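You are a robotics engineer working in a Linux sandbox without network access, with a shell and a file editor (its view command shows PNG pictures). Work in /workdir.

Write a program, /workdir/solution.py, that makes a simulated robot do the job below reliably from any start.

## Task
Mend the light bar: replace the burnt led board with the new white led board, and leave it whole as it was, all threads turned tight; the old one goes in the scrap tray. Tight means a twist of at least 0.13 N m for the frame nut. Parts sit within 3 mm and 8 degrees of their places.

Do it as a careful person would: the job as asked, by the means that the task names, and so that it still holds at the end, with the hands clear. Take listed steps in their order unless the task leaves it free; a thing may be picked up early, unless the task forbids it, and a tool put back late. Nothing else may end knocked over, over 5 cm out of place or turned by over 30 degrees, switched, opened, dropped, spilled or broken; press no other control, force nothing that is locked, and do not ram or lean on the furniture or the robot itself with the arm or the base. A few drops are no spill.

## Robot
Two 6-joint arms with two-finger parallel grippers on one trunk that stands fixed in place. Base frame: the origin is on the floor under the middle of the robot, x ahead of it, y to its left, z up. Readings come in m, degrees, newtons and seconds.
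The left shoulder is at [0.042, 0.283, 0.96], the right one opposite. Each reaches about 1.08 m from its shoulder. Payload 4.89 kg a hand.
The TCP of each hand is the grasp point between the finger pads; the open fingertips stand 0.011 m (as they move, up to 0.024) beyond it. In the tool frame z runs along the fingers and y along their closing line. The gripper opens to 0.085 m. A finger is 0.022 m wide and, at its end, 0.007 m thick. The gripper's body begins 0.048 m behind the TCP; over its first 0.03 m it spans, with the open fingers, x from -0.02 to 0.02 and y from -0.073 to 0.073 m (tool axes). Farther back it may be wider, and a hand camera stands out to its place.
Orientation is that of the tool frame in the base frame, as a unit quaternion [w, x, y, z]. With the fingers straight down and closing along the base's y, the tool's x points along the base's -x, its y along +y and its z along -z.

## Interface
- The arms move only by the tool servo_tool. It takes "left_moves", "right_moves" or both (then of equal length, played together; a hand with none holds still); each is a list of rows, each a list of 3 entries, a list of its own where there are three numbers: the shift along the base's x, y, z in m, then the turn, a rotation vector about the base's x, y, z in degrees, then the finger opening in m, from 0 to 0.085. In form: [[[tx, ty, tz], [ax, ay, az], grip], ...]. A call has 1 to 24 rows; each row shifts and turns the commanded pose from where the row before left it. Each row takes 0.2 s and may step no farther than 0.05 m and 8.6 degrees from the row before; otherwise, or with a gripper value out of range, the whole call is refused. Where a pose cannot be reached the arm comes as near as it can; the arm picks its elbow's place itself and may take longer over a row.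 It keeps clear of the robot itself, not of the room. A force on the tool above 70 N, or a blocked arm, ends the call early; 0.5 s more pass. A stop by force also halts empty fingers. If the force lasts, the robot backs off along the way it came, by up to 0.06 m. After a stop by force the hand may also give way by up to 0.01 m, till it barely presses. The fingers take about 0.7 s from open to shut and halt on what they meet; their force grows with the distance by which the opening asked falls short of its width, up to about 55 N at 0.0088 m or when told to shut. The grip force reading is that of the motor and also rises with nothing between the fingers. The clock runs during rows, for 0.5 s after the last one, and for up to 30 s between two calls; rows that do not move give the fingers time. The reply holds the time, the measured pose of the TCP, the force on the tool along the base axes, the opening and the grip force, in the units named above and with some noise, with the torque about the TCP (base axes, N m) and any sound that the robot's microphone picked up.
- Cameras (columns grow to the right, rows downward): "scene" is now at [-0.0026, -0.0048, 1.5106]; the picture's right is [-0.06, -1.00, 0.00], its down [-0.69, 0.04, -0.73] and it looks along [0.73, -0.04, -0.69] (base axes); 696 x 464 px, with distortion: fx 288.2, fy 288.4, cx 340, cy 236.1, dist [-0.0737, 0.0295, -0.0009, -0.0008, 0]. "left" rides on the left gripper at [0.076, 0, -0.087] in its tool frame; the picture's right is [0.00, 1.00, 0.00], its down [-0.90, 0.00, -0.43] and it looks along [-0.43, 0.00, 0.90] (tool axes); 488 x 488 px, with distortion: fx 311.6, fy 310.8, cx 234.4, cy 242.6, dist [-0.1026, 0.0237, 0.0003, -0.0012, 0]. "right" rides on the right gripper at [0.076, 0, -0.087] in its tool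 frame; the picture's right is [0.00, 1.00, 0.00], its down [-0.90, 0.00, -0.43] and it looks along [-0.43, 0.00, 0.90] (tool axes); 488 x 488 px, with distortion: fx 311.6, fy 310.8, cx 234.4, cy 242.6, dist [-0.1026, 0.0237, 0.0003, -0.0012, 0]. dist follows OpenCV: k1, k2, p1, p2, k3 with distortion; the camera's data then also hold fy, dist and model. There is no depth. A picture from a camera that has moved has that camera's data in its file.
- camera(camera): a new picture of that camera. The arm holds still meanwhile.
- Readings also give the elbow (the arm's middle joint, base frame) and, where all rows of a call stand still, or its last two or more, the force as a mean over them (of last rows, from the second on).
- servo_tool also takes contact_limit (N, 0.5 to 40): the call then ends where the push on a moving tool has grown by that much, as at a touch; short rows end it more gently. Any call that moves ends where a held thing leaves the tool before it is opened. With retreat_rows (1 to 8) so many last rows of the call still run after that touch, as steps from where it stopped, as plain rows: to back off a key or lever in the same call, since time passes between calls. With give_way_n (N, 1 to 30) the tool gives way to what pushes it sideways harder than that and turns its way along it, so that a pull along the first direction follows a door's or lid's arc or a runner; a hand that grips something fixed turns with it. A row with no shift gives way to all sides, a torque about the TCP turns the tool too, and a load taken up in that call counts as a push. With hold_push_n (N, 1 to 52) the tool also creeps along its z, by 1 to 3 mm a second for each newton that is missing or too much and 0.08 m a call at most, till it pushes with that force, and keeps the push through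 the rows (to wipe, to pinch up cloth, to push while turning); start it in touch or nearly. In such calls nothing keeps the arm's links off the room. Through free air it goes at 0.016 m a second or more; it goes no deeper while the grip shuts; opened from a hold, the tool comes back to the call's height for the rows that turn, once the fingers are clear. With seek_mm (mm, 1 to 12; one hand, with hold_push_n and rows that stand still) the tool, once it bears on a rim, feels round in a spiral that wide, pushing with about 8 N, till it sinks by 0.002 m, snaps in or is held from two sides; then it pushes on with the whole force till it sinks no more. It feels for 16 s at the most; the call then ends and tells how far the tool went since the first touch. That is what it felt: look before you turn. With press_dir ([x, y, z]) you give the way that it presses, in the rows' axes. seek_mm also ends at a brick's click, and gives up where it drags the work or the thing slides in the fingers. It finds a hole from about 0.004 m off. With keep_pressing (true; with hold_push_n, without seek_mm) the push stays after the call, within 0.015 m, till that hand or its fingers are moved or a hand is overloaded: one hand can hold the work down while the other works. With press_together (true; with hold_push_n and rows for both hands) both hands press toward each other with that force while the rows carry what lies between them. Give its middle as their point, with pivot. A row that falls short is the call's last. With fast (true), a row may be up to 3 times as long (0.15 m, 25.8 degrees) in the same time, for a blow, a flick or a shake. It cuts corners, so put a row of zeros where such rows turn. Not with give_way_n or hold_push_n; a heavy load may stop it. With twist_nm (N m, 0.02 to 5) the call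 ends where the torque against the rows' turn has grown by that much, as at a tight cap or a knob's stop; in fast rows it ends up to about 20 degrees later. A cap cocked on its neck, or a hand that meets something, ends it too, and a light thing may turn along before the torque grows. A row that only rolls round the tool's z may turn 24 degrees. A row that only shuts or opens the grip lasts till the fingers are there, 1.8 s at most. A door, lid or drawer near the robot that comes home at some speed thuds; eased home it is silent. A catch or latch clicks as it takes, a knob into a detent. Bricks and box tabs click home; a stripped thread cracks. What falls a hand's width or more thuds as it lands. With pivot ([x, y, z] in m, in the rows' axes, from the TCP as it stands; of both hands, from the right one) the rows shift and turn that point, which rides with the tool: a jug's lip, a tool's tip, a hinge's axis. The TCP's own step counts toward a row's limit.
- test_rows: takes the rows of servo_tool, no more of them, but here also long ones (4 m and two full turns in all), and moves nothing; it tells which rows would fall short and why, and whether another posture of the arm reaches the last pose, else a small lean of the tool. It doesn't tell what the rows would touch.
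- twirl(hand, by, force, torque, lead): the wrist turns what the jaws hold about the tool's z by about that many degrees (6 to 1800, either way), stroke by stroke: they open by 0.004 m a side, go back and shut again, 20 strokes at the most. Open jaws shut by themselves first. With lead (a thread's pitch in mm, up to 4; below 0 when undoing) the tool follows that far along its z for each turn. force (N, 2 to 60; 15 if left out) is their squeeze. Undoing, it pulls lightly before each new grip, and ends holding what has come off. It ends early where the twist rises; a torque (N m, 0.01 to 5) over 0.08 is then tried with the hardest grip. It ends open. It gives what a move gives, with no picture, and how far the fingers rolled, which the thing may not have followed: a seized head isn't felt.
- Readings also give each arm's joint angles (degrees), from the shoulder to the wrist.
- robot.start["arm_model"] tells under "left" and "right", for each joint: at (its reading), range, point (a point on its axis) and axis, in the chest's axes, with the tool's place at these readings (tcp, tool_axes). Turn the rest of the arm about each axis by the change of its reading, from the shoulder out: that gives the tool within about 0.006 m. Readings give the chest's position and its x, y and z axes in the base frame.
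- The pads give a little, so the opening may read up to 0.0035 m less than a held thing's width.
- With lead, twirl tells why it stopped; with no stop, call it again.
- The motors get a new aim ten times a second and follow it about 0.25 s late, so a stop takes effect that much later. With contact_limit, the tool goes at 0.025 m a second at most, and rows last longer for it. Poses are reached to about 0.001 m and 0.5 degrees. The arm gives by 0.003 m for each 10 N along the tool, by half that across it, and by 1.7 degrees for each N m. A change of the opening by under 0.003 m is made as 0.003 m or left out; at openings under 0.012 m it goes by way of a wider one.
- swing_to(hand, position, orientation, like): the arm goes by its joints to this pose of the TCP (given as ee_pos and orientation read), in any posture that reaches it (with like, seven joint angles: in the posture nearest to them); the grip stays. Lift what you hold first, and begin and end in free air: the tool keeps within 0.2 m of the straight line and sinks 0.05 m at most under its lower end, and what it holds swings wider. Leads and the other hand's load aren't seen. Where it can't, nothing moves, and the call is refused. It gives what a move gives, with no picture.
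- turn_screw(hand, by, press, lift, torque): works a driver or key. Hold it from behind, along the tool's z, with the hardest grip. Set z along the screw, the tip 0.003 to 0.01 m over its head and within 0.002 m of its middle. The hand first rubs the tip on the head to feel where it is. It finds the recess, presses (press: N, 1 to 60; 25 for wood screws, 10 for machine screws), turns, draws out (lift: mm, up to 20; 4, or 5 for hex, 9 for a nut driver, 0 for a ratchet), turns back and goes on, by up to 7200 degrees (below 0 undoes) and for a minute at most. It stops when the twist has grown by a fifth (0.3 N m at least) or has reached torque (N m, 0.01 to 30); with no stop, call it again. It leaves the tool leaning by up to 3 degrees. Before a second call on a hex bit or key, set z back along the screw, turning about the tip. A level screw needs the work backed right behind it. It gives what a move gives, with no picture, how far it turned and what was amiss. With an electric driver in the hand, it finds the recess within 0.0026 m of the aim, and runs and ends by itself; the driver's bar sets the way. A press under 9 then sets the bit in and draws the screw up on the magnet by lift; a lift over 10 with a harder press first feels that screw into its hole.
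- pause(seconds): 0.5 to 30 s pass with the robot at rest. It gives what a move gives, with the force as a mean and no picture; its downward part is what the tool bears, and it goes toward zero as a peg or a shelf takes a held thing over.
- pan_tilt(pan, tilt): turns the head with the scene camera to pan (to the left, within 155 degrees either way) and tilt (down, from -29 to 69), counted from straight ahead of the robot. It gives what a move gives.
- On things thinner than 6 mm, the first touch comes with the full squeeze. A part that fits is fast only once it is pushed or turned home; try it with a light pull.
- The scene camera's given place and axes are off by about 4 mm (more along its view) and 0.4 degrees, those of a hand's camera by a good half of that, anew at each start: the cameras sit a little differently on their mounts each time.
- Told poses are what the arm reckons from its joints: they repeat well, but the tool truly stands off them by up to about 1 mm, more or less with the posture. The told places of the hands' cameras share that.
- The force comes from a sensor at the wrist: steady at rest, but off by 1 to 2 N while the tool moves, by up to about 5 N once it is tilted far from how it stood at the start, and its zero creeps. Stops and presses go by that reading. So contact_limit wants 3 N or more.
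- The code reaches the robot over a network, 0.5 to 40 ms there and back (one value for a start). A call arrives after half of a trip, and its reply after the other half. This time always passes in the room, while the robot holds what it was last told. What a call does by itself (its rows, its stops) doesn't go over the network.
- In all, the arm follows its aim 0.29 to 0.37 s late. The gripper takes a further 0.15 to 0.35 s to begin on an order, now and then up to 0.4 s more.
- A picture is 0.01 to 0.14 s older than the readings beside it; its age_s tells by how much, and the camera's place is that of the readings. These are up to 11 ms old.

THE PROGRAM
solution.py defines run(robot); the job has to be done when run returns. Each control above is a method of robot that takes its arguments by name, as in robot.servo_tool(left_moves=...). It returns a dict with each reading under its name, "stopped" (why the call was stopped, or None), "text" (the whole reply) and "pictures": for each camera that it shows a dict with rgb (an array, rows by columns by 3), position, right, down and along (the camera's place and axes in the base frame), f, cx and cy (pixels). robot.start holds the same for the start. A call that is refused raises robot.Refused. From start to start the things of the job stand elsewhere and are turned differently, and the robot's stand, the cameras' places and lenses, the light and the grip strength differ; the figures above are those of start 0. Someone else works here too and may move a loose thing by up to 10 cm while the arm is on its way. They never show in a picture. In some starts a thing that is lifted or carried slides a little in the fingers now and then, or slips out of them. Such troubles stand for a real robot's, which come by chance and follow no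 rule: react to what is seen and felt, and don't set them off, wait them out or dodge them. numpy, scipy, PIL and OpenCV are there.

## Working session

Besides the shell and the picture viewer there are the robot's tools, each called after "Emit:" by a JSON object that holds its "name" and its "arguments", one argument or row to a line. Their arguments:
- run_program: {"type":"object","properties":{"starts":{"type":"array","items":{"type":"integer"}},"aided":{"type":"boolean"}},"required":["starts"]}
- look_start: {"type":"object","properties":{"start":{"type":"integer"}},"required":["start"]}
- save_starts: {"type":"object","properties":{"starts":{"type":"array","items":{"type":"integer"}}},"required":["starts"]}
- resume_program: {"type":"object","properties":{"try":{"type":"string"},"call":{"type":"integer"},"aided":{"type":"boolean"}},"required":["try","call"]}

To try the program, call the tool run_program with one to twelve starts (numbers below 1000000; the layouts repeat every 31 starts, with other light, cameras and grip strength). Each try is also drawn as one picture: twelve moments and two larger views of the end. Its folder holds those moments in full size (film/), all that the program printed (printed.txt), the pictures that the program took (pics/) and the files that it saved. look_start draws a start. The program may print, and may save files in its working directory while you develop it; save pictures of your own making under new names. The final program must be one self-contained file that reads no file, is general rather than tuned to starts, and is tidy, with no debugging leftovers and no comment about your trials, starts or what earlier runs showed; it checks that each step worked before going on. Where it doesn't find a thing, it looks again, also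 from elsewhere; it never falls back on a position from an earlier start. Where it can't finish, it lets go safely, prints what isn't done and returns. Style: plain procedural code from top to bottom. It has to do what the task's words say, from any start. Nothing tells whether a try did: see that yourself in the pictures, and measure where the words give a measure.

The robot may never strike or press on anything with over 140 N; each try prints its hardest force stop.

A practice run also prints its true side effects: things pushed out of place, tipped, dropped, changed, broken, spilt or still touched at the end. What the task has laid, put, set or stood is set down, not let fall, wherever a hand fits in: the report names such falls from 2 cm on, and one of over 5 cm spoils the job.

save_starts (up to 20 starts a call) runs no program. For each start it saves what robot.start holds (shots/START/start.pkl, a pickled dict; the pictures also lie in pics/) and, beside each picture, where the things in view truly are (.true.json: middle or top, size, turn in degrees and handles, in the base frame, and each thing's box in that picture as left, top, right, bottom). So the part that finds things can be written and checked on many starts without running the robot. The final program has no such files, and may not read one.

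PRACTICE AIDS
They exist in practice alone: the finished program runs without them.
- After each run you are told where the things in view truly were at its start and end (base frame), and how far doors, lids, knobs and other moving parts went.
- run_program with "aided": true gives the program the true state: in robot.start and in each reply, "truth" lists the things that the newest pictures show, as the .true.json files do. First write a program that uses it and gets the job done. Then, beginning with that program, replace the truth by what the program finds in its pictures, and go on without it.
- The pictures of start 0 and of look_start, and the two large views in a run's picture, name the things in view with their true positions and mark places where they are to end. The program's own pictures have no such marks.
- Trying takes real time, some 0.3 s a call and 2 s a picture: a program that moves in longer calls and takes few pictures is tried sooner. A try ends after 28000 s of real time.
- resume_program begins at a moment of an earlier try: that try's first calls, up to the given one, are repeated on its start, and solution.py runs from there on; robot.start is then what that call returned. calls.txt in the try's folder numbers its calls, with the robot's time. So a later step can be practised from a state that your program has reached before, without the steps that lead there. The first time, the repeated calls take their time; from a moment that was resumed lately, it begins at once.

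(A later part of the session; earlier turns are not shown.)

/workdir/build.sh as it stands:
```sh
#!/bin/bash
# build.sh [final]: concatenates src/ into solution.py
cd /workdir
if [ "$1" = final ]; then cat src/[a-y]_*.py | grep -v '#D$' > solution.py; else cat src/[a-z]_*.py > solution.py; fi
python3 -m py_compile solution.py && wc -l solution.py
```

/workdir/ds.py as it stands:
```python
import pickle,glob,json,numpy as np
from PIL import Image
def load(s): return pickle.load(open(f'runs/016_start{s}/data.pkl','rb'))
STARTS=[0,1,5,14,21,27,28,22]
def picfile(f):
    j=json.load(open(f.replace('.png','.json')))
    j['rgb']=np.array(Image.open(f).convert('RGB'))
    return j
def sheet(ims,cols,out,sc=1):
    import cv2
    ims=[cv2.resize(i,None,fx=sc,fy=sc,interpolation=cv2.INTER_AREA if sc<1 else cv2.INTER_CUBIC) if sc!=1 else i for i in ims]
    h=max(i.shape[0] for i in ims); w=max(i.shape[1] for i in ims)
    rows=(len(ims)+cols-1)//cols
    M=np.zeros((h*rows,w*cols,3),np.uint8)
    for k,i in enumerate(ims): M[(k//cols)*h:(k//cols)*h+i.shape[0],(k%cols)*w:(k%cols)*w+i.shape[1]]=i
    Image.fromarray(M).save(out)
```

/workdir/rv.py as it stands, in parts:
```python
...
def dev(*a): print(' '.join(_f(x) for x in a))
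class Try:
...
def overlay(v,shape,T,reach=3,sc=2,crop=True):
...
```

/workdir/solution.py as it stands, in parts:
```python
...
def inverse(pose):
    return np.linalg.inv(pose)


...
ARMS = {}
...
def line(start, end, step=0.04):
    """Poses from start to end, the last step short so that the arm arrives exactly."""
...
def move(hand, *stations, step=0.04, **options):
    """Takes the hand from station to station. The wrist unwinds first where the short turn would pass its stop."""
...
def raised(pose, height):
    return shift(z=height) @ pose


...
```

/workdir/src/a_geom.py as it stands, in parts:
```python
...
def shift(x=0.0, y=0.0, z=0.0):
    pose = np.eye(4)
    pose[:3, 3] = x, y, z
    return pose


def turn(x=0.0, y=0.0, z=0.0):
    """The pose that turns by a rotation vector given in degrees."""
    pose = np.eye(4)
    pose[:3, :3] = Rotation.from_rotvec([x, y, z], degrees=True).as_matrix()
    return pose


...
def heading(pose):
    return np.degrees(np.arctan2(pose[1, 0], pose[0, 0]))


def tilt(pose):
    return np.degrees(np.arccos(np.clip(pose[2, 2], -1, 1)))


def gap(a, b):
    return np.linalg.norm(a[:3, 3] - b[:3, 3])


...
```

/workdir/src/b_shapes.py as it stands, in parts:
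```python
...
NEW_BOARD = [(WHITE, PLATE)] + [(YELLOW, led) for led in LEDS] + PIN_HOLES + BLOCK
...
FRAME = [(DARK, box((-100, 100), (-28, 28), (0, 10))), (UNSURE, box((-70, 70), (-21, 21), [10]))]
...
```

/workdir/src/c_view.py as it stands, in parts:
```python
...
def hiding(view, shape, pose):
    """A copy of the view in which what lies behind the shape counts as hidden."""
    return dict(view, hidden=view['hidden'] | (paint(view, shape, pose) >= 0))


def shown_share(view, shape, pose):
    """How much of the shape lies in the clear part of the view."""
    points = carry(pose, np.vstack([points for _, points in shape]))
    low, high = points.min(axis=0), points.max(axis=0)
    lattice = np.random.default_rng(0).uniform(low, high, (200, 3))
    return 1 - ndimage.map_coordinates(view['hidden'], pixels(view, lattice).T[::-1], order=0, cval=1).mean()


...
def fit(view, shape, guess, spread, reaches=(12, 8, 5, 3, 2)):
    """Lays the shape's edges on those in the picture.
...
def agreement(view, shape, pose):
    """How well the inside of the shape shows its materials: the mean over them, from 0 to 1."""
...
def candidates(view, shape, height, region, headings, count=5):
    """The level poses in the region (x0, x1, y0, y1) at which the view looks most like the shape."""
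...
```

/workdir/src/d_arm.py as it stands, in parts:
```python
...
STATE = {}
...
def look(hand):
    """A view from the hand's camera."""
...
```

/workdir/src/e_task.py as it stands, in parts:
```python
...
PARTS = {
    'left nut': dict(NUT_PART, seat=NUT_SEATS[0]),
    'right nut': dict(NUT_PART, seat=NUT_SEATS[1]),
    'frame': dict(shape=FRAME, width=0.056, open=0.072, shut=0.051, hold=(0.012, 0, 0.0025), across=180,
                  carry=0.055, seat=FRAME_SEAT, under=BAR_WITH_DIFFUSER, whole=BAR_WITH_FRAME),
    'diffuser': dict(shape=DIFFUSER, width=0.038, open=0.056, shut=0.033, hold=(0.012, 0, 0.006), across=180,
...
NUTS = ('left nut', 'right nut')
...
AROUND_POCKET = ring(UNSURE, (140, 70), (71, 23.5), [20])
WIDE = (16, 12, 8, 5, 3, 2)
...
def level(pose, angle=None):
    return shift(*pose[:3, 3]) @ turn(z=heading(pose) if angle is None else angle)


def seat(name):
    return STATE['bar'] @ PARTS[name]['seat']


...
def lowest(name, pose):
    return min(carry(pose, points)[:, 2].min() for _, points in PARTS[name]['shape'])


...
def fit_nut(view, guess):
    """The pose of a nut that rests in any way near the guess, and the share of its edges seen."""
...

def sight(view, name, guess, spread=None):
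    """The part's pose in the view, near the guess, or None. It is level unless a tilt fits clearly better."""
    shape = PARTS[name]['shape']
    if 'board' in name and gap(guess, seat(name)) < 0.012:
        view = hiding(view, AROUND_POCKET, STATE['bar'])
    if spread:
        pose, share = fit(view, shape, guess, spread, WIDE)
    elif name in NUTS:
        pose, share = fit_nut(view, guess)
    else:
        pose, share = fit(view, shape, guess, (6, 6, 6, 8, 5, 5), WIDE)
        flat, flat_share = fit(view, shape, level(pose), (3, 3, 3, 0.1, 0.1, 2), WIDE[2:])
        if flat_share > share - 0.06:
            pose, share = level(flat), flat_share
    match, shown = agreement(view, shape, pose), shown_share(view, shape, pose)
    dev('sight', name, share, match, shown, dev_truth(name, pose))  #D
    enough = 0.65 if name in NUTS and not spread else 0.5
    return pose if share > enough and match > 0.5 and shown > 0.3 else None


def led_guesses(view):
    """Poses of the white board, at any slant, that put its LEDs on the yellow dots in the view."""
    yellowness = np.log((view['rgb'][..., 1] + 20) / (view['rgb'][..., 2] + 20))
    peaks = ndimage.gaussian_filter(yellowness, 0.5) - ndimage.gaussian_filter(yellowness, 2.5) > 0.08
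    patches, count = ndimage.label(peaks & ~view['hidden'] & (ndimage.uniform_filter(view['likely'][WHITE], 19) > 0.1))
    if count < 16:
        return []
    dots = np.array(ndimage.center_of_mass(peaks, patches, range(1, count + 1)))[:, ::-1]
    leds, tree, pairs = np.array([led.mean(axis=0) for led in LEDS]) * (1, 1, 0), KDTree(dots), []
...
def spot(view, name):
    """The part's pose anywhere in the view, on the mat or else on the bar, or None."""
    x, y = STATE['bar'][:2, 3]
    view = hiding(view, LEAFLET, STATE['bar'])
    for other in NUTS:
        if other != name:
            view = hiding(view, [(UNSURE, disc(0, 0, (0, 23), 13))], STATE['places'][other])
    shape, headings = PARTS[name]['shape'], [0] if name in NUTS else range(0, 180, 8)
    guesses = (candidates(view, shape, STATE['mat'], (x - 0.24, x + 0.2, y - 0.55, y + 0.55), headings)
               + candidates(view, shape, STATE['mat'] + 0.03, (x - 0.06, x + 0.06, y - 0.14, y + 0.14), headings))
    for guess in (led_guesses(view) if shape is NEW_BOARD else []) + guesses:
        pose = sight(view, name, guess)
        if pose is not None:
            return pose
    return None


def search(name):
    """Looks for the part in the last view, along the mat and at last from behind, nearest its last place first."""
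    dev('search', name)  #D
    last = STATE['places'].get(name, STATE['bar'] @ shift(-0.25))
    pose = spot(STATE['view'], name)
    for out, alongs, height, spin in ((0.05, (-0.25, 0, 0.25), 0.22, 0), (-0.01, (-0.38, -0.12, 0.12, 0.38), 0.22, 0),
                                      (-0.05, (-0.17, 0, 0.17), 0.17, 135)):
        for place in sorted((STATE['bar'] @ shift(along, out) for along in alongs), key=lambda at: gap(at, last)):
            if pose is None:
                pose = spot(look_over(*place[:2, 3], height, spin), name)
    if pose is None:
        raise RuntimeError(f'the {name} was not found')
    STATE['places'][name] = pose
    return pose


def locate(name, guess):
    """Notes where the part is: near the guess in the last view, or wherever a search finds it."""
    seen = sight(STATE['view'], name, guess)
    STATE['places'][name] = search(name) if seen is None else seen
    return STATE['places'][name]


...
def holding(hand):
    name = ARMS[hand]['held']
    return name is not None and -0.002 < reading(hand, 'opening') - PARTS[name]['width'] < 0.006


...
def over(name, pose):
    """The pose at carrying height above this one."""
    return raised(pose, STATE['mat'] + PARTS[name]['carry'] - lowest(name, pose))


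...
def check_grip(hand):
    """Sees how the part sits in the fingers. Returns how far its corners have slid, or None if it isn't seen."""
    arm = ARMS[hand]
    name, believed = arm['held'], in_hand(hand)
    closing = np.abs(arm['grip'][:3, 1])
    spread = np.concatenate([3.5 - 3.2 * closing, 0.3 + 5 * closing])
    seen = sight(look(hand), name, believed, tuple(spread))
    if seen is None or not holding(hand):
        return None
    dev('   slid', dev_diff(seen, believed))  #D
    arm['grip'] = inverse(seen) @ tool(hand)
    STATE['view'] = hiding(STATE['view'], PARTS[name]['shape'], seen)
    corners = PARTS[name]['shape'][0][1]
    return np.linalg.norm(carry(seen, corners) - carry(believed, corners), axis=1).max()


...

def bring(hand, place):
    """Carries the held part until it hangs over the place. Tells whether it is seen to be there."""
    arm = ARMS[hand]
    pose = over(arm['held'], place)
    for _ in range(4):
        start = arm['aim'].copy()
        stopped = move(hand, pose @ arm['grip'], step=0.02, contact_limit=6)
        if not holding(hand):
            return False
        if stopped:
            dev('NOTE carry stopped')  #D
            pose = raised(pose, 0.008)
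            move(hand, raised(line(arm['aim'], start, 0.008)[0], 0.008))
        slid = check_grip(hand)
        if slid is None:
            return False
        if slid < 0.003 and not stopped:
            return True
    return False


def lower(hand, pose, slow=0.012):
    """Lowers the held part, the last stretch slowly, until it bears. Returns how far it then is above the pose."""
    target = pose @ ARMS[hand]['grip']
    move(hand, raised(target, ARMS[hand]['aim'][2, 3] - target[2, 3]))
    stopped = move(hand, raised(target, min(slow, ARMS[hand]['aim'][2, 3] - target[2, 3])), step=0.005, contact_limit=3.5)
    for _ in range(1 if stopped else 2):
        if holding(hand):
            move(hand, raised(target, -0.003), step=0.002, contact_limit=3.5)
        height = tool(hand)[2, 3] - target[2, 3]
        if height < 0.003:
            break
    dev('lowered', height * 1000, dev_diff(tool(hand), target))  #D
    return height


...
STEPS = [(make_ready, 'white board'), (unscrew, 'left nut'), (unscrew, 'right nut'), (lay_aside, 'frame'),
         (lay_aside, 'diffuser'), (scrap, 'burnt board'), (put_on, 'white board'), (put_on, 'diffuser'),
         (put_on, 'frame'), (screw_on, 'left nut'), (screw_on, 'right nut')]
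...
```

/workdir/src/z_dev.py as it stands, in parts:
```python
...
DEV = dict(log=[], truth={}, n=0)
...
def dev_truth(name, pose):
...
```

```bash
cd /workdir && python3 - <<'EOF'
p='src/e_task.py'; s=open(p).read()
old=s[s.index("def sight("):s.index("def led_guesses")]
new='''def match(view, name, guess, spread=None):
    """The part's pose near the guess, and the share of its edges seen there: 0 if it doesn't look like the part.

    The pose is level unless a tilt fits clearly better.
    """
    shape = PARTS[name]['shape']
    if 'board' in name and gap(guess, seat(name)) < 0.012:
        view = hiding(view, AROUND_POCKET, STATE['bar'])
    if spread:
        pose, share = fit(view, shape, guess, spread, WIDE)
    elif name in NUTS:
        pose, share = fit_nut(view, guess)
    else:
        pose, share = fit(view, shape, guess, (6, 6, 6, 8, 5, 5), WIDE)
        flat, flat_share = fit(view, shape, level(pose), (3, 3, 3, 0.1, 0.1, 2), WIDE[2:])
        if flat_share > share - 0.06 and tilt(pose) < 12:
            pose, share = level(flat), flat_share
    alike, shown = agreement(view, shape, pose), shown_share(view, shape, pose)
    dev('sight', name, share, alike, shown, dev_truth(name, pose))  #D
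    enough = 0.65 if name in NUTS and not spread else 0.5
    return pose, share * (share > enough and alike > 0.5 and shown > 0.3)


def best_match(view, name, guesses):
    """The part's pose that fits the view best, starting from these guesses, or None."""
    found = [match(view, name, guess) for guess in guesses]
    found = [(share - 0.0005 * tilt(pose), pose) for pose, share in found if share > 0]
    return max(found, key=lambda each: each[0], default=(0, None))[1]


def slants(view, name, guess):
    """Poses in which a long part that is seen at the guess may lean on something."""
    if name in NUTS or name == 'tray':
        return []
    eye, poses = view['pose'][:3, 3], []
    ray = (guess @ shift(z=0.005))[:3, 3] - eye
    for roll, pitch in [(roll, 0) for roll in (-60, -30, 30, 60)] + [(0, pitch) for pitch in (-24, -12, 12, 24)]:
        pose = turn(z=heading(guess)) @ turn(roll, pitch) @ shift(z=-0.005)
        poses.append(shift(*eye + ray * (STATE['mat'] - lowest(name, pose) - eye[2]) / ray[2]) @ pose)
    return poses


'''
s=s.replace(old,new)
old=s[s.index("    guesses = (candidates(view, shape, STATE['mat'], (x - 0.24"):s.index("def search(")]
new='''    on_mat = candidates(view, shape, STATE['mat'], (x - 0.165, x + 0.2, y - 0.55, y + 0.55), headings)
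    on_bar = candidates(view, shape, STATE['mat'] + 0.03, (x - 0.06, x + 0.06, y - 0.2, y + 0.2), headings)
    leaning = [pose for guess in on_mat[:2] + on_bar[:2] for pose in slants(view, name, guess)]
    return best_match(view, name, on_mat + on_bar + leaning + (led_guesses(view) if shape is NEW_BOARD else []))


'''
s=s.replace(old,new)
s=s.replace('''    seen = sight(STATE['view'], name, guess)
    STATE['places'][name] = search(name) if seen is None else seen
''','''    seen, share = match(STATE['view'], name, guess)
    STATE['places'][name] = seen if share > 0.6 else search(name)
''')
s=s.replace('''    seen = sight(look(hand), name, believed, tuple(spread))
    if seen is None or not holding(hand):''','''    seen, share = match(look(hand), name, believed, tuple(spread))
    if not (share and holding(hand)):''')
open(p,'w').write(s)
EOF
cat > t24.py <<'EOF'
from rv import *
import time
S=Try('runs/027_start45'); ims=[]
for n in [n for n in sorted(S.shots) if 315<n<340]:
    v=S.view(n); t=time.time(); DEV['log']=[]
    q=spot(v,'frame'); print('==>',n,None if q is None else dev_truth('frame',q),round(time.time()-t,1))
    if q is not None: ims.append(overlay(v,FRAME,q,sc=1,crop=False))
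sheet(ims,3,'o.png',.8)
EOF
python3 t24.py | awk '/==>/ || $3>0.6'
```

```text
sight frame 0.97 0.87 1.00 [0.7909 0.1719 0.7831 h89.7 t59.0] err [-0.36 -0.04 -1.33] dyaw 0.7 tilt 59
sight frame 0.70 0.76 1.00 [0.7868 0.1764 0.7852 h89.7 t59.7] err [4.07 4.38 0.69] dyaw 0.7 tilt 59
sight frame 0.97 0.87 1.00 [0.7909 0.1719 0.7831 h89.7 t59.0] err [-0.36 -0.03 -1.36] dyaw 0.7 tilt 59
sight frame 0.71 0.76 1.00 [0.7868 0.1760 0.7849 h89.7 t59.7] err [4.07 4.04 0.41] dyaw 0.7 tilt 59
sight frame 0.97 0.87 1.00 [0.7909 0.1719 0.7831 h89.7 t59.0] err [-0.36 -0.04 -1.32] dyaw 0.7 tilt 59
==> 320 [0.7909 0.1719 0.7831 h89.7 t59.0] err [-0.36 -0.03 -1.36] dyaw 0.7 tilt 59 2.5
==> 323 None 2.9
==> 326 None 1.7
sight frame 0.82 0.82 1.00 [0.7957 0.1710 0.7645 h89.6 t0.0] err [8.71 -1.02 -17.47] dyaw 0.6 tilt 59
sight frame 0.73 0.71 1.00 [0.7958 0.1970 0.7646 h89.6 t0.0] err [8.79 24.98 -17.36] dyaw 0.6 tilt 59
sight frame 0.71 0.67 1.00 [0.7957 0.1555 0.7644 h89.6 t0.0] err [8.65 -16.49 -17.58] dyaw 0.6 tilt 59
sight frame 0.65 0.57 1.00 [0.7961 0.2157 0.7642 h89.6 t0.0] err [9.14 43.73 -17.80] dyaw 0.6 tilt 59
sight frame 0.63 0.50 1.00 [0.7954 0.1352 0.7646 h89.6 t0.0] err [8.42 -36.80 -17.44] dyaw 0.6 tilt 59
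sight frame 0.78 0.76 1.00 [0.7840 0.1719 0.7883 h89.6 t10.1] err [-2.14 -0.13 6.26] dyaw 0.6 tilt 59
sight frame 0.72 0.67 1.00 [0.7837 0.1531 0.7888 h89.7 t10.2] err [-2.47 -18.86 6.76] dyaw 0.7 tilt 59
sight frame 0.69 0.62 1.00 [0.7841 0.1936 0.7883 h89.4 t10.0] err [-1.99 21.65 6.25] dyaw 0.4 tilt 59
sight frame 0.61 0.52 1.00 [0.7862 0.2165 0.7846 h89.1 t8.4] err [-0.12 44.64 2.54] dyaw 0.1 tilt 59
sight frame 0.97 0.80 1.00 [0.7901 0.1725 0.7839 h89.6 t58.7] err [-1.16 0.58 -0.49] dyaw 0.6 tilt 59
sight frame 0.84 0.77 1.00 [0.7975 0.1709 0.7654 h89.5 t27.0] err [8.24 -1.12 -17.18] dyaw 0.5 tilt 59
sight frame 0.81 0.76 1.00 [0.7904 0.1709 0.7756 h89.6 t0.0] err [3.44 -1.07 -6.39] dyaw 0.6 tilt 59
sight frame 0.80 0.76 1.00 [0.7904 0.1709 0.7757 h89.6 t0.0] err [3.35 -1.11 -6.26] dyaw 0.6 tilt 59
sight frame 0.82 0.77 1.00 [0.7909 0.1709 0.7747 h89.6 t0.0] err [3.85 -1.10 -7.29] dyaw 0.6 tilt 59
sight frame 0.72 0.68 1.00 [0.7905 0.1879 0.7834 h89.2 t58.3] err [-0.77 15.95 -0.96] dyaw 0.2 tilt 59
sight frame 0.75 0.70 1.00 [0.7975 0.1915 0.7658 h89.2 t27.4] err [8.17 19.64 -16.74] dyaw 0.2 tilt 59
sight frame 0.74 0.65 1.00 [0.7905 0.1912 0.7757 h89.7 t0.0] err [3.51 19.20 -6.31] dyaw 0.7 tilt 59
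sight frame 0.74 0.68 1.00 [0.7907 0.1892 0.7753 h89.7 t0.0] err [3.66 17.16 -6.70] dyaw 0.7 tilt 59
sight frame 0.73 0.69 1.00 [0.7907 0.1872 0.7753 h89.6 t0.0] err [3.67 15.24 -6.70] dyaw 0.6 tilt 59
sight frame 0.97 0.79 1.00 [0.7899 0.1725 0.7844 h89.4 t58.7] err [-1.36 0.61 0.05] dyaw 0.4 tilt 59
sight frame 0.80 0.78 1.00 [0.7977 0.1784 0.7652 h89.4 t29.0] err [8.30 6.41 -17.41] dyaw 0.4 tilt 59
sight frame 0.78 0.75 1.00 [0.7898 0.1725 0.7770 h89.6 t0.0] err [2.77 0.47 -4.97] dyaw 0.6 tilt 59
sight frame 0.81 0.75 1.00 [0.7896 0.1726 0.7773 h89.7 t0.0] err [2.64 0.61 -4.69] dyaw 0.7 tilt 59
sight frame 0.81 0.75 1.00 [0.7902 0.1709 0.7761 h89.5 t0.0] err [3.17 -1.06 -5.86] dyaw 0.5 tilt 59
sight frame 0.72 0.68 1.00 [0.7896 0.1551 0.7848 h89.7 t58.7] err [-1.64 -16.84 0.40] dyaw 0.7 tilt 59
sight frame 0.72 0.61 1.00 [0.7973 0.1566 0.7658 h89.5 t28.6] err [7.91 -15.31 -16.80] dyaw 0.5 tilt 59
sight frame 0.73 0.66 1.00 [0.7899 0.1589 0.7766 h89.5 t0.0] err [2.85 -13.10 -5.37] dyaw 0.5 tilt 59
sight frame 0.73 0.65 1.00 [0.7899 0.1578 0.7766 h89.6 t0.0] err [2.87 -14.22 -5.37] dyaw 0.6 tilt 59
sight frame 0.71 0.62 1.00 [0.7899 0.1542 0.7764 h89.5 t0.0] err [2.88 -17.79 -5.57] dyaw 0.5 tilt 59
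==> 329 [0.7899 0.1725 0.7844 h89.4 t58.7] err [-1.36 0.61 0.05] dyaw 0.4 tilt 59 2.7
==> 332 [0.7888 0.2276 0.7841 h90.1 t66.1] err [6.42 55.51 -0.88] dyaw 1.1 tilt 59 3.0
sight frame 0.84 0.78 1.00 [0.7957 0.1710 0.7646 h89.6 t0.0] err [8.66 -1.01 -17.38] dyaw 0.6 tilt 59
sight frame 0.73 0.68 1.00 [0.7957 0.1970 0.7649 h89.5 t0.0] err [8.66 25.01 -17.05] dyaw 0.5 tilt 59
sight frame 0.71 0.64 1.00 [0.7956 0.1554 0.7645 h89.6 t0.0] err [8.60 -16.57 -17.51] dyaw 0.6 tilt 59
sight frame 0.66 0.55 1.00 [0.7961 0.2147 0.7644 h89.5 t0.0] err [9.06 42.71 -17.57] dyaw 0.5 tilt 59
sight frame 0.63 0.49 1.00 [0.7953 0.1359 0.7648 h89.6 t0.0] err [8.30 -36.13 -17.22] dyaw 0.6 tilt 59
sight frame 0.80 0.72 1.00 [0.7838 0.1720 0.7888 h89.4 t10.1] err [-2.36 0.01 6.75] dyaw 0.4 tilt 59
sight frame 0.73 0.65 1.00 [0.7838 0.1546 0.7884 h89.6 t9.9] err [-2.31 -17.44 6.32] dyaw 0.6 tilt 59
sight frame 0.68 0.58 1.00 [0.7842 0.1956 0.7884 h89.2 t9.9] err [-2.00 23.68 6.31] dyaw 0.2 tilt 59
sight frame 0.97 0.75 1.00 [0.7900 0.1726 0.7841 h89.5 t58.5] err [-1.24 0.67 -0.28] dyaw 0.5 tilt 59
sight frame 0.84 0.71 1.00 [0.7971 0.1709 0.7661 h89.8 t26.7] err [7.84 -1.11 -16.43] dyaw 0.8 tilt 59
sight frame 0.81 0.72 1.00 [0.7905 0.1709 0.7754 h89.5 t0.0] err [3.51 -1.08 -6.60] dyaw 0.5 tilt 59
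sight frame 0.81 0.72 1.00 [0.7904 0.1709 0.7757 h89.6 t0.0] err [3.39 -1.10 -6.33] dyaw 0.6 tilt 59
sight frame 0.81 0.72 1.00 [0.7907 0.1709 0.7751 h89.6 t0.0] err [3.65 -1.09 -6.90] dyaw 0.6 tilt 59
sight frame 0.73 0.64 1.00 [0.7904 0.1878 0.7835 h89.4 t57.9] err [-0.82 15.88 -0.87] dyaw 0.4 tilt 59
sight frame 0.76 0.65 1.00 [0.7972 0.1911 0.7664 h89.4 t27.3] err [7.88 19.16 -16.20] dyaw 0.4 tilt 59
sight frame 0.73 0.62 1.00 [0.7904 0.1912 0.7759 h89.6 t0.0] err [3.39 19.23 -6.13] dyaw 0.6 tilt 59
sight frame 0.73 0.64 1.00 [0.7905 0.1899 0.7757 h89.7 t0.0] err [3.46 17.88 -6.30] dyaw 0.7 tilt 59
sight frame 0.74 0.67 1.00 [0.7907 0.1856 0.7751 h89.6 t0.0] err [3.73 13.60 -6.87] dyaw 0.6 tilt 59
sight frame 0.97 0.75 1.00 [0.7899 0.1727 0.7843 h89.5 t58.5] err [-1.33 0.72 -0.10] dyaw 0.5 tilt 59
sight frame 0.77 0.72 1.00 [0.7976 0.1828 0.7652 h89.6 t29.6] err [8.17 10.81 -17.41] dyaw 0.6 tilt 59
sight frame 0.75 0.67 1.00 [0.7898 0.1812 0.7769 h89.5 t0.0] err [2.82 9.25 -5.08] dyaw 0.5 tilt 59
sight frame 0.74 0.68 1.00 [0.7896 0.1816 0.7773 h89.7 t0.0] err [2.62 9.60 -4.69] dyaw 0.7 tilt 59
sight frame 0.80 0.71 1.00 [0.7900 0.1709 0.7764 h89.5 t0.0] err [3.01 -1.07 -5.56] dyaw 0.5 tilt 59
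sight frame 0.72 0.66 1.00 [0.7896 0.1573 0.7849 h89.6 t58.7] err [-1.72 -14.65 0.49] dyaw 0.6 tilt 59
sight frame 0.72 0.61 1.00 [0.7974 0.1592 0.7655 h89.7 t29.3] err [7.92 -12.79 -17.14] dyaw 0.7 tilt 59
sight frame 0.73 0.63 1.00 [0.7900 0.1595 0.7764 h89.5 t0.0] err [2.96 -12.48 -5.63] dyaw 0.5 tilt 59
sight frame 0.73 0.64 1.00 [0.7899 0.1607 0.7764 h89.5 t0.0] err [2.93 -11.31 -5.59] dyaw 0.5 tilt 59
sight frame 0.71 0.61 1.00 [0.7898 0.1570 0.7766 h89.4 t0.0] err [2.81 -14.98 -5.41] dyaw 0.4 tilt 59
==> 335 [0.7900 0.1726 0.7841 h89.5 t58.5] err [-1.24 0.67 -0.28] dyaw 0.5 tilt 59 2.2
sight frame 0.71 0.68 0.79 [0.7886 0.2261 0.7857 h89.8 t65.4] err [6.16 54.16 0.80] dyaw 0.8 tilt 59
sight frame 0.61 0.61 1.00 [0.7884 0.1843 0.7851 h89.8 t65.0] err [5.90 12.27 0.25] dyaw 0.8 tilt 59
==> 338 [0.7886 0.2261 0.7857 h89.8 t65.4] err [6.16 54.16 0.80] dyaw 0.8 tilt 59 3.9
```

```bash
cd /workdir && python3 - <<'EOF'
p='src/e_task.py'; s=open(p).read()
old=s[s.index("def bring("):s.index("def lower(")]
new='''def way(name, start, end):
    """The poses through which the part is carried: frame and diffuser pass on and off the bar lengthwise."""
    near, far = sorted((inverse(STATE['bar']) @ pose for pose in (start, end)), key=lambda pose: abs(pose[0, 3]))
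    if name in ('frame', 'diffuser') and abs(near[1, 3]) < 0.03 and abs(near[0, 3]) < 0.15 < 0.2 < abs(far[0, 3]):
        return [STATE['bar'] @ shift(far[0, 3] - near[0, 3]) @ near, end]
    return [end]


def bring(hand, place):
    """Carries the held part until it hangs over the place. Tells whether it is seen to be there."""
    arm = ARMS[hand]
    pose = over(arm['held'], place)
    for _ in range(4):
        start = arm['aim'].copy()
        stations = [each @ arm['grip'] for each in way(arm['held'], start @ inverse(arm['grip']), pose)]
        stopped = move(hand, *stations, step=0.02, contact_limit=6)
        if not holding(hand):
            return False
        if stopped:
            dev('NOTE carry stopped')  #D
            pose = raised(pose, 0.008)
            move(hand, raised(line(arm['aim'], start, 0.008)[0], 0.008))
        slid = check_grip(hand)
        if slid is None:
            return False
        if slid < 0.003 and not stopped:
            return True
    return False


'''
s=s.replace(old,new); open(p,'w').write(s)
EOF
cat > exp_drop2.py <<'EOF'

_servo = servo
DROP = dict(left=0, rng=None)
def servo(hand, poses, openings=None, **options):
    arm = ARMS[hand]; name = arm['held']
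    if options.get('contact_limit') == 6 and name and name not in NUTS and name != 'wedged board' and DROP['left'] > 0 and len(poses) > 5:
        if DROP['rng'] is None: DROP['rng'] = np.random.default_rng(int(abs(STATE['robot'].start['left_ee_pos'][0]) * 1e5) + SEED)
        fine = [q for a, b in zip([arm['aim']] + poses[:-1], poses) for q in line(a, b, 0.004)]
        rel = [(inverse(STATE['bar']) @ q @ inverse(arm['grip']))[:2, 3] for q in fine]
        ok = [i for i, r in enumerate(rel) if (0.01 < abs(r[0]) < 0.2 and abs(r[1]) < 0.07) or name == 'burnt board']
        if ok:
            k = DROP['rng'].choice(ok); DROP['left'] -= 1
            n = sum(gap(q, arm['aim']) < gap(fine[k], arm['aim']) - 0.002 for q in poses)
            _servo(hand, poses[:n] + [fine[k]], None, **options)
            _servo(hand, [arm['aim'].copy()] * 2, [PARTS[name]['width'] + 0.005, PARTS[name]['shut']])
            dev('NOTE dropped', name, rel[k] * 1000)
            return 'dropped'
    return _servo(hand, poses, openings, **options)
def with_drops(step):
    def f(name):
        DROP['left'] = 2
        step(name)
    f.__name__ = step.__name__
    return f
SEED = 0
STEPS[:] = STEPS[:3] + [(with_drops(step), name) for step, name in STEPS[3:9]]
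EOF
cat ev.py; ./build.sh && cat exp_drop2.py >> solution.py && python3 -m py_compile solution.py
```

```text
"""ev.py RUN [maxline]: the unusual events in each try of a run"""
import sys,glob,re
for d in sorted(glob.glob(f'runs/{sys.argv[1]}_start*'),key=lambda d:int(d.split('start')[1])):
    try: L=open(d+'/log.txt').read().split('\n')
    except OSError: print('--',d,'no log'); continue
    print('--',d); step=''; out=[]; n={}
    for l in L:
        w=l.split()
        if len(w)<3: continue
        if w[2]=='=====':
            step=' '.join(w[3:]); n={}
            if len(sys.argv)>2 and sys.argv[2] in step: break
            continue
        k=w[2]; n[k]=n.get(k,0)+1; show=False
        nums=[float(x) for x in re.findall(r'-?\d+\.\d+',' '.join(w[2:]))]
        if k=='LOST' and 'screw_on' not in step: show=True
        if k=='search' and not (n[k]==1 and w[3] in('tray','white')): show=True
        if k=='slid' and (max(map(abs,nums[:3]))>1.6 or max(map(abs,nums[3:]))>3): show=True
        if k=='lowered' and abs(nums[0])>2.5: show=True
        if k=='pull' and abs(nums[0])>1.2: show=True
        if k=='calibrate' and nums[0]<0.85: show=True
        if k=='sight' and 'err' in l:
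            e=[float(x) for x in re.search(r'err \[(.*?)\]',l).group(1).split()]
            if nums[0]>.5 and nums[1]>.5 and nums[2]>.3 and (nums[0]<0.62 or max(map(abs,e))>2.5): show=True
        if k=='measure' and (nums[0]<0.65 or 'err' in l and max(abs(float(x)) for x in re.search(r'err \[(.*?)\]',l).group(1).split()[:2])>1.5): show=True
        if k=='.' and ('STOP' in l and 'as much as' not in l and 'torque grew' not in l): show=True; l=w[0]+' '+w[1]+' '+l[l.index('STOP'):]
        elif k=='.' and re.search(r"\['",l): show=True; l=w[0]+' '+w[1]+' '+l[l.index("['"):]
        elif k=='.' and ' e [' in l and max(abs(float(x)) for x in re.search(r' e \[(.*?)\]',l).group(1).split())>3: show=True
        if k=='NOTE' or k=='strokes' and not 21<=int(w[3])<=23 or k=='twists' and n[k]>1: show=True
        if show: out.append(f'  [{step}] '+' '.join(l.split())[:150])
    for o in out[:int(sys.argv[3]) if len(sys.argv)>3 else 8]: print(o)
    if len(out)>8: print('   ...',len(out))
1383 solution.py
```

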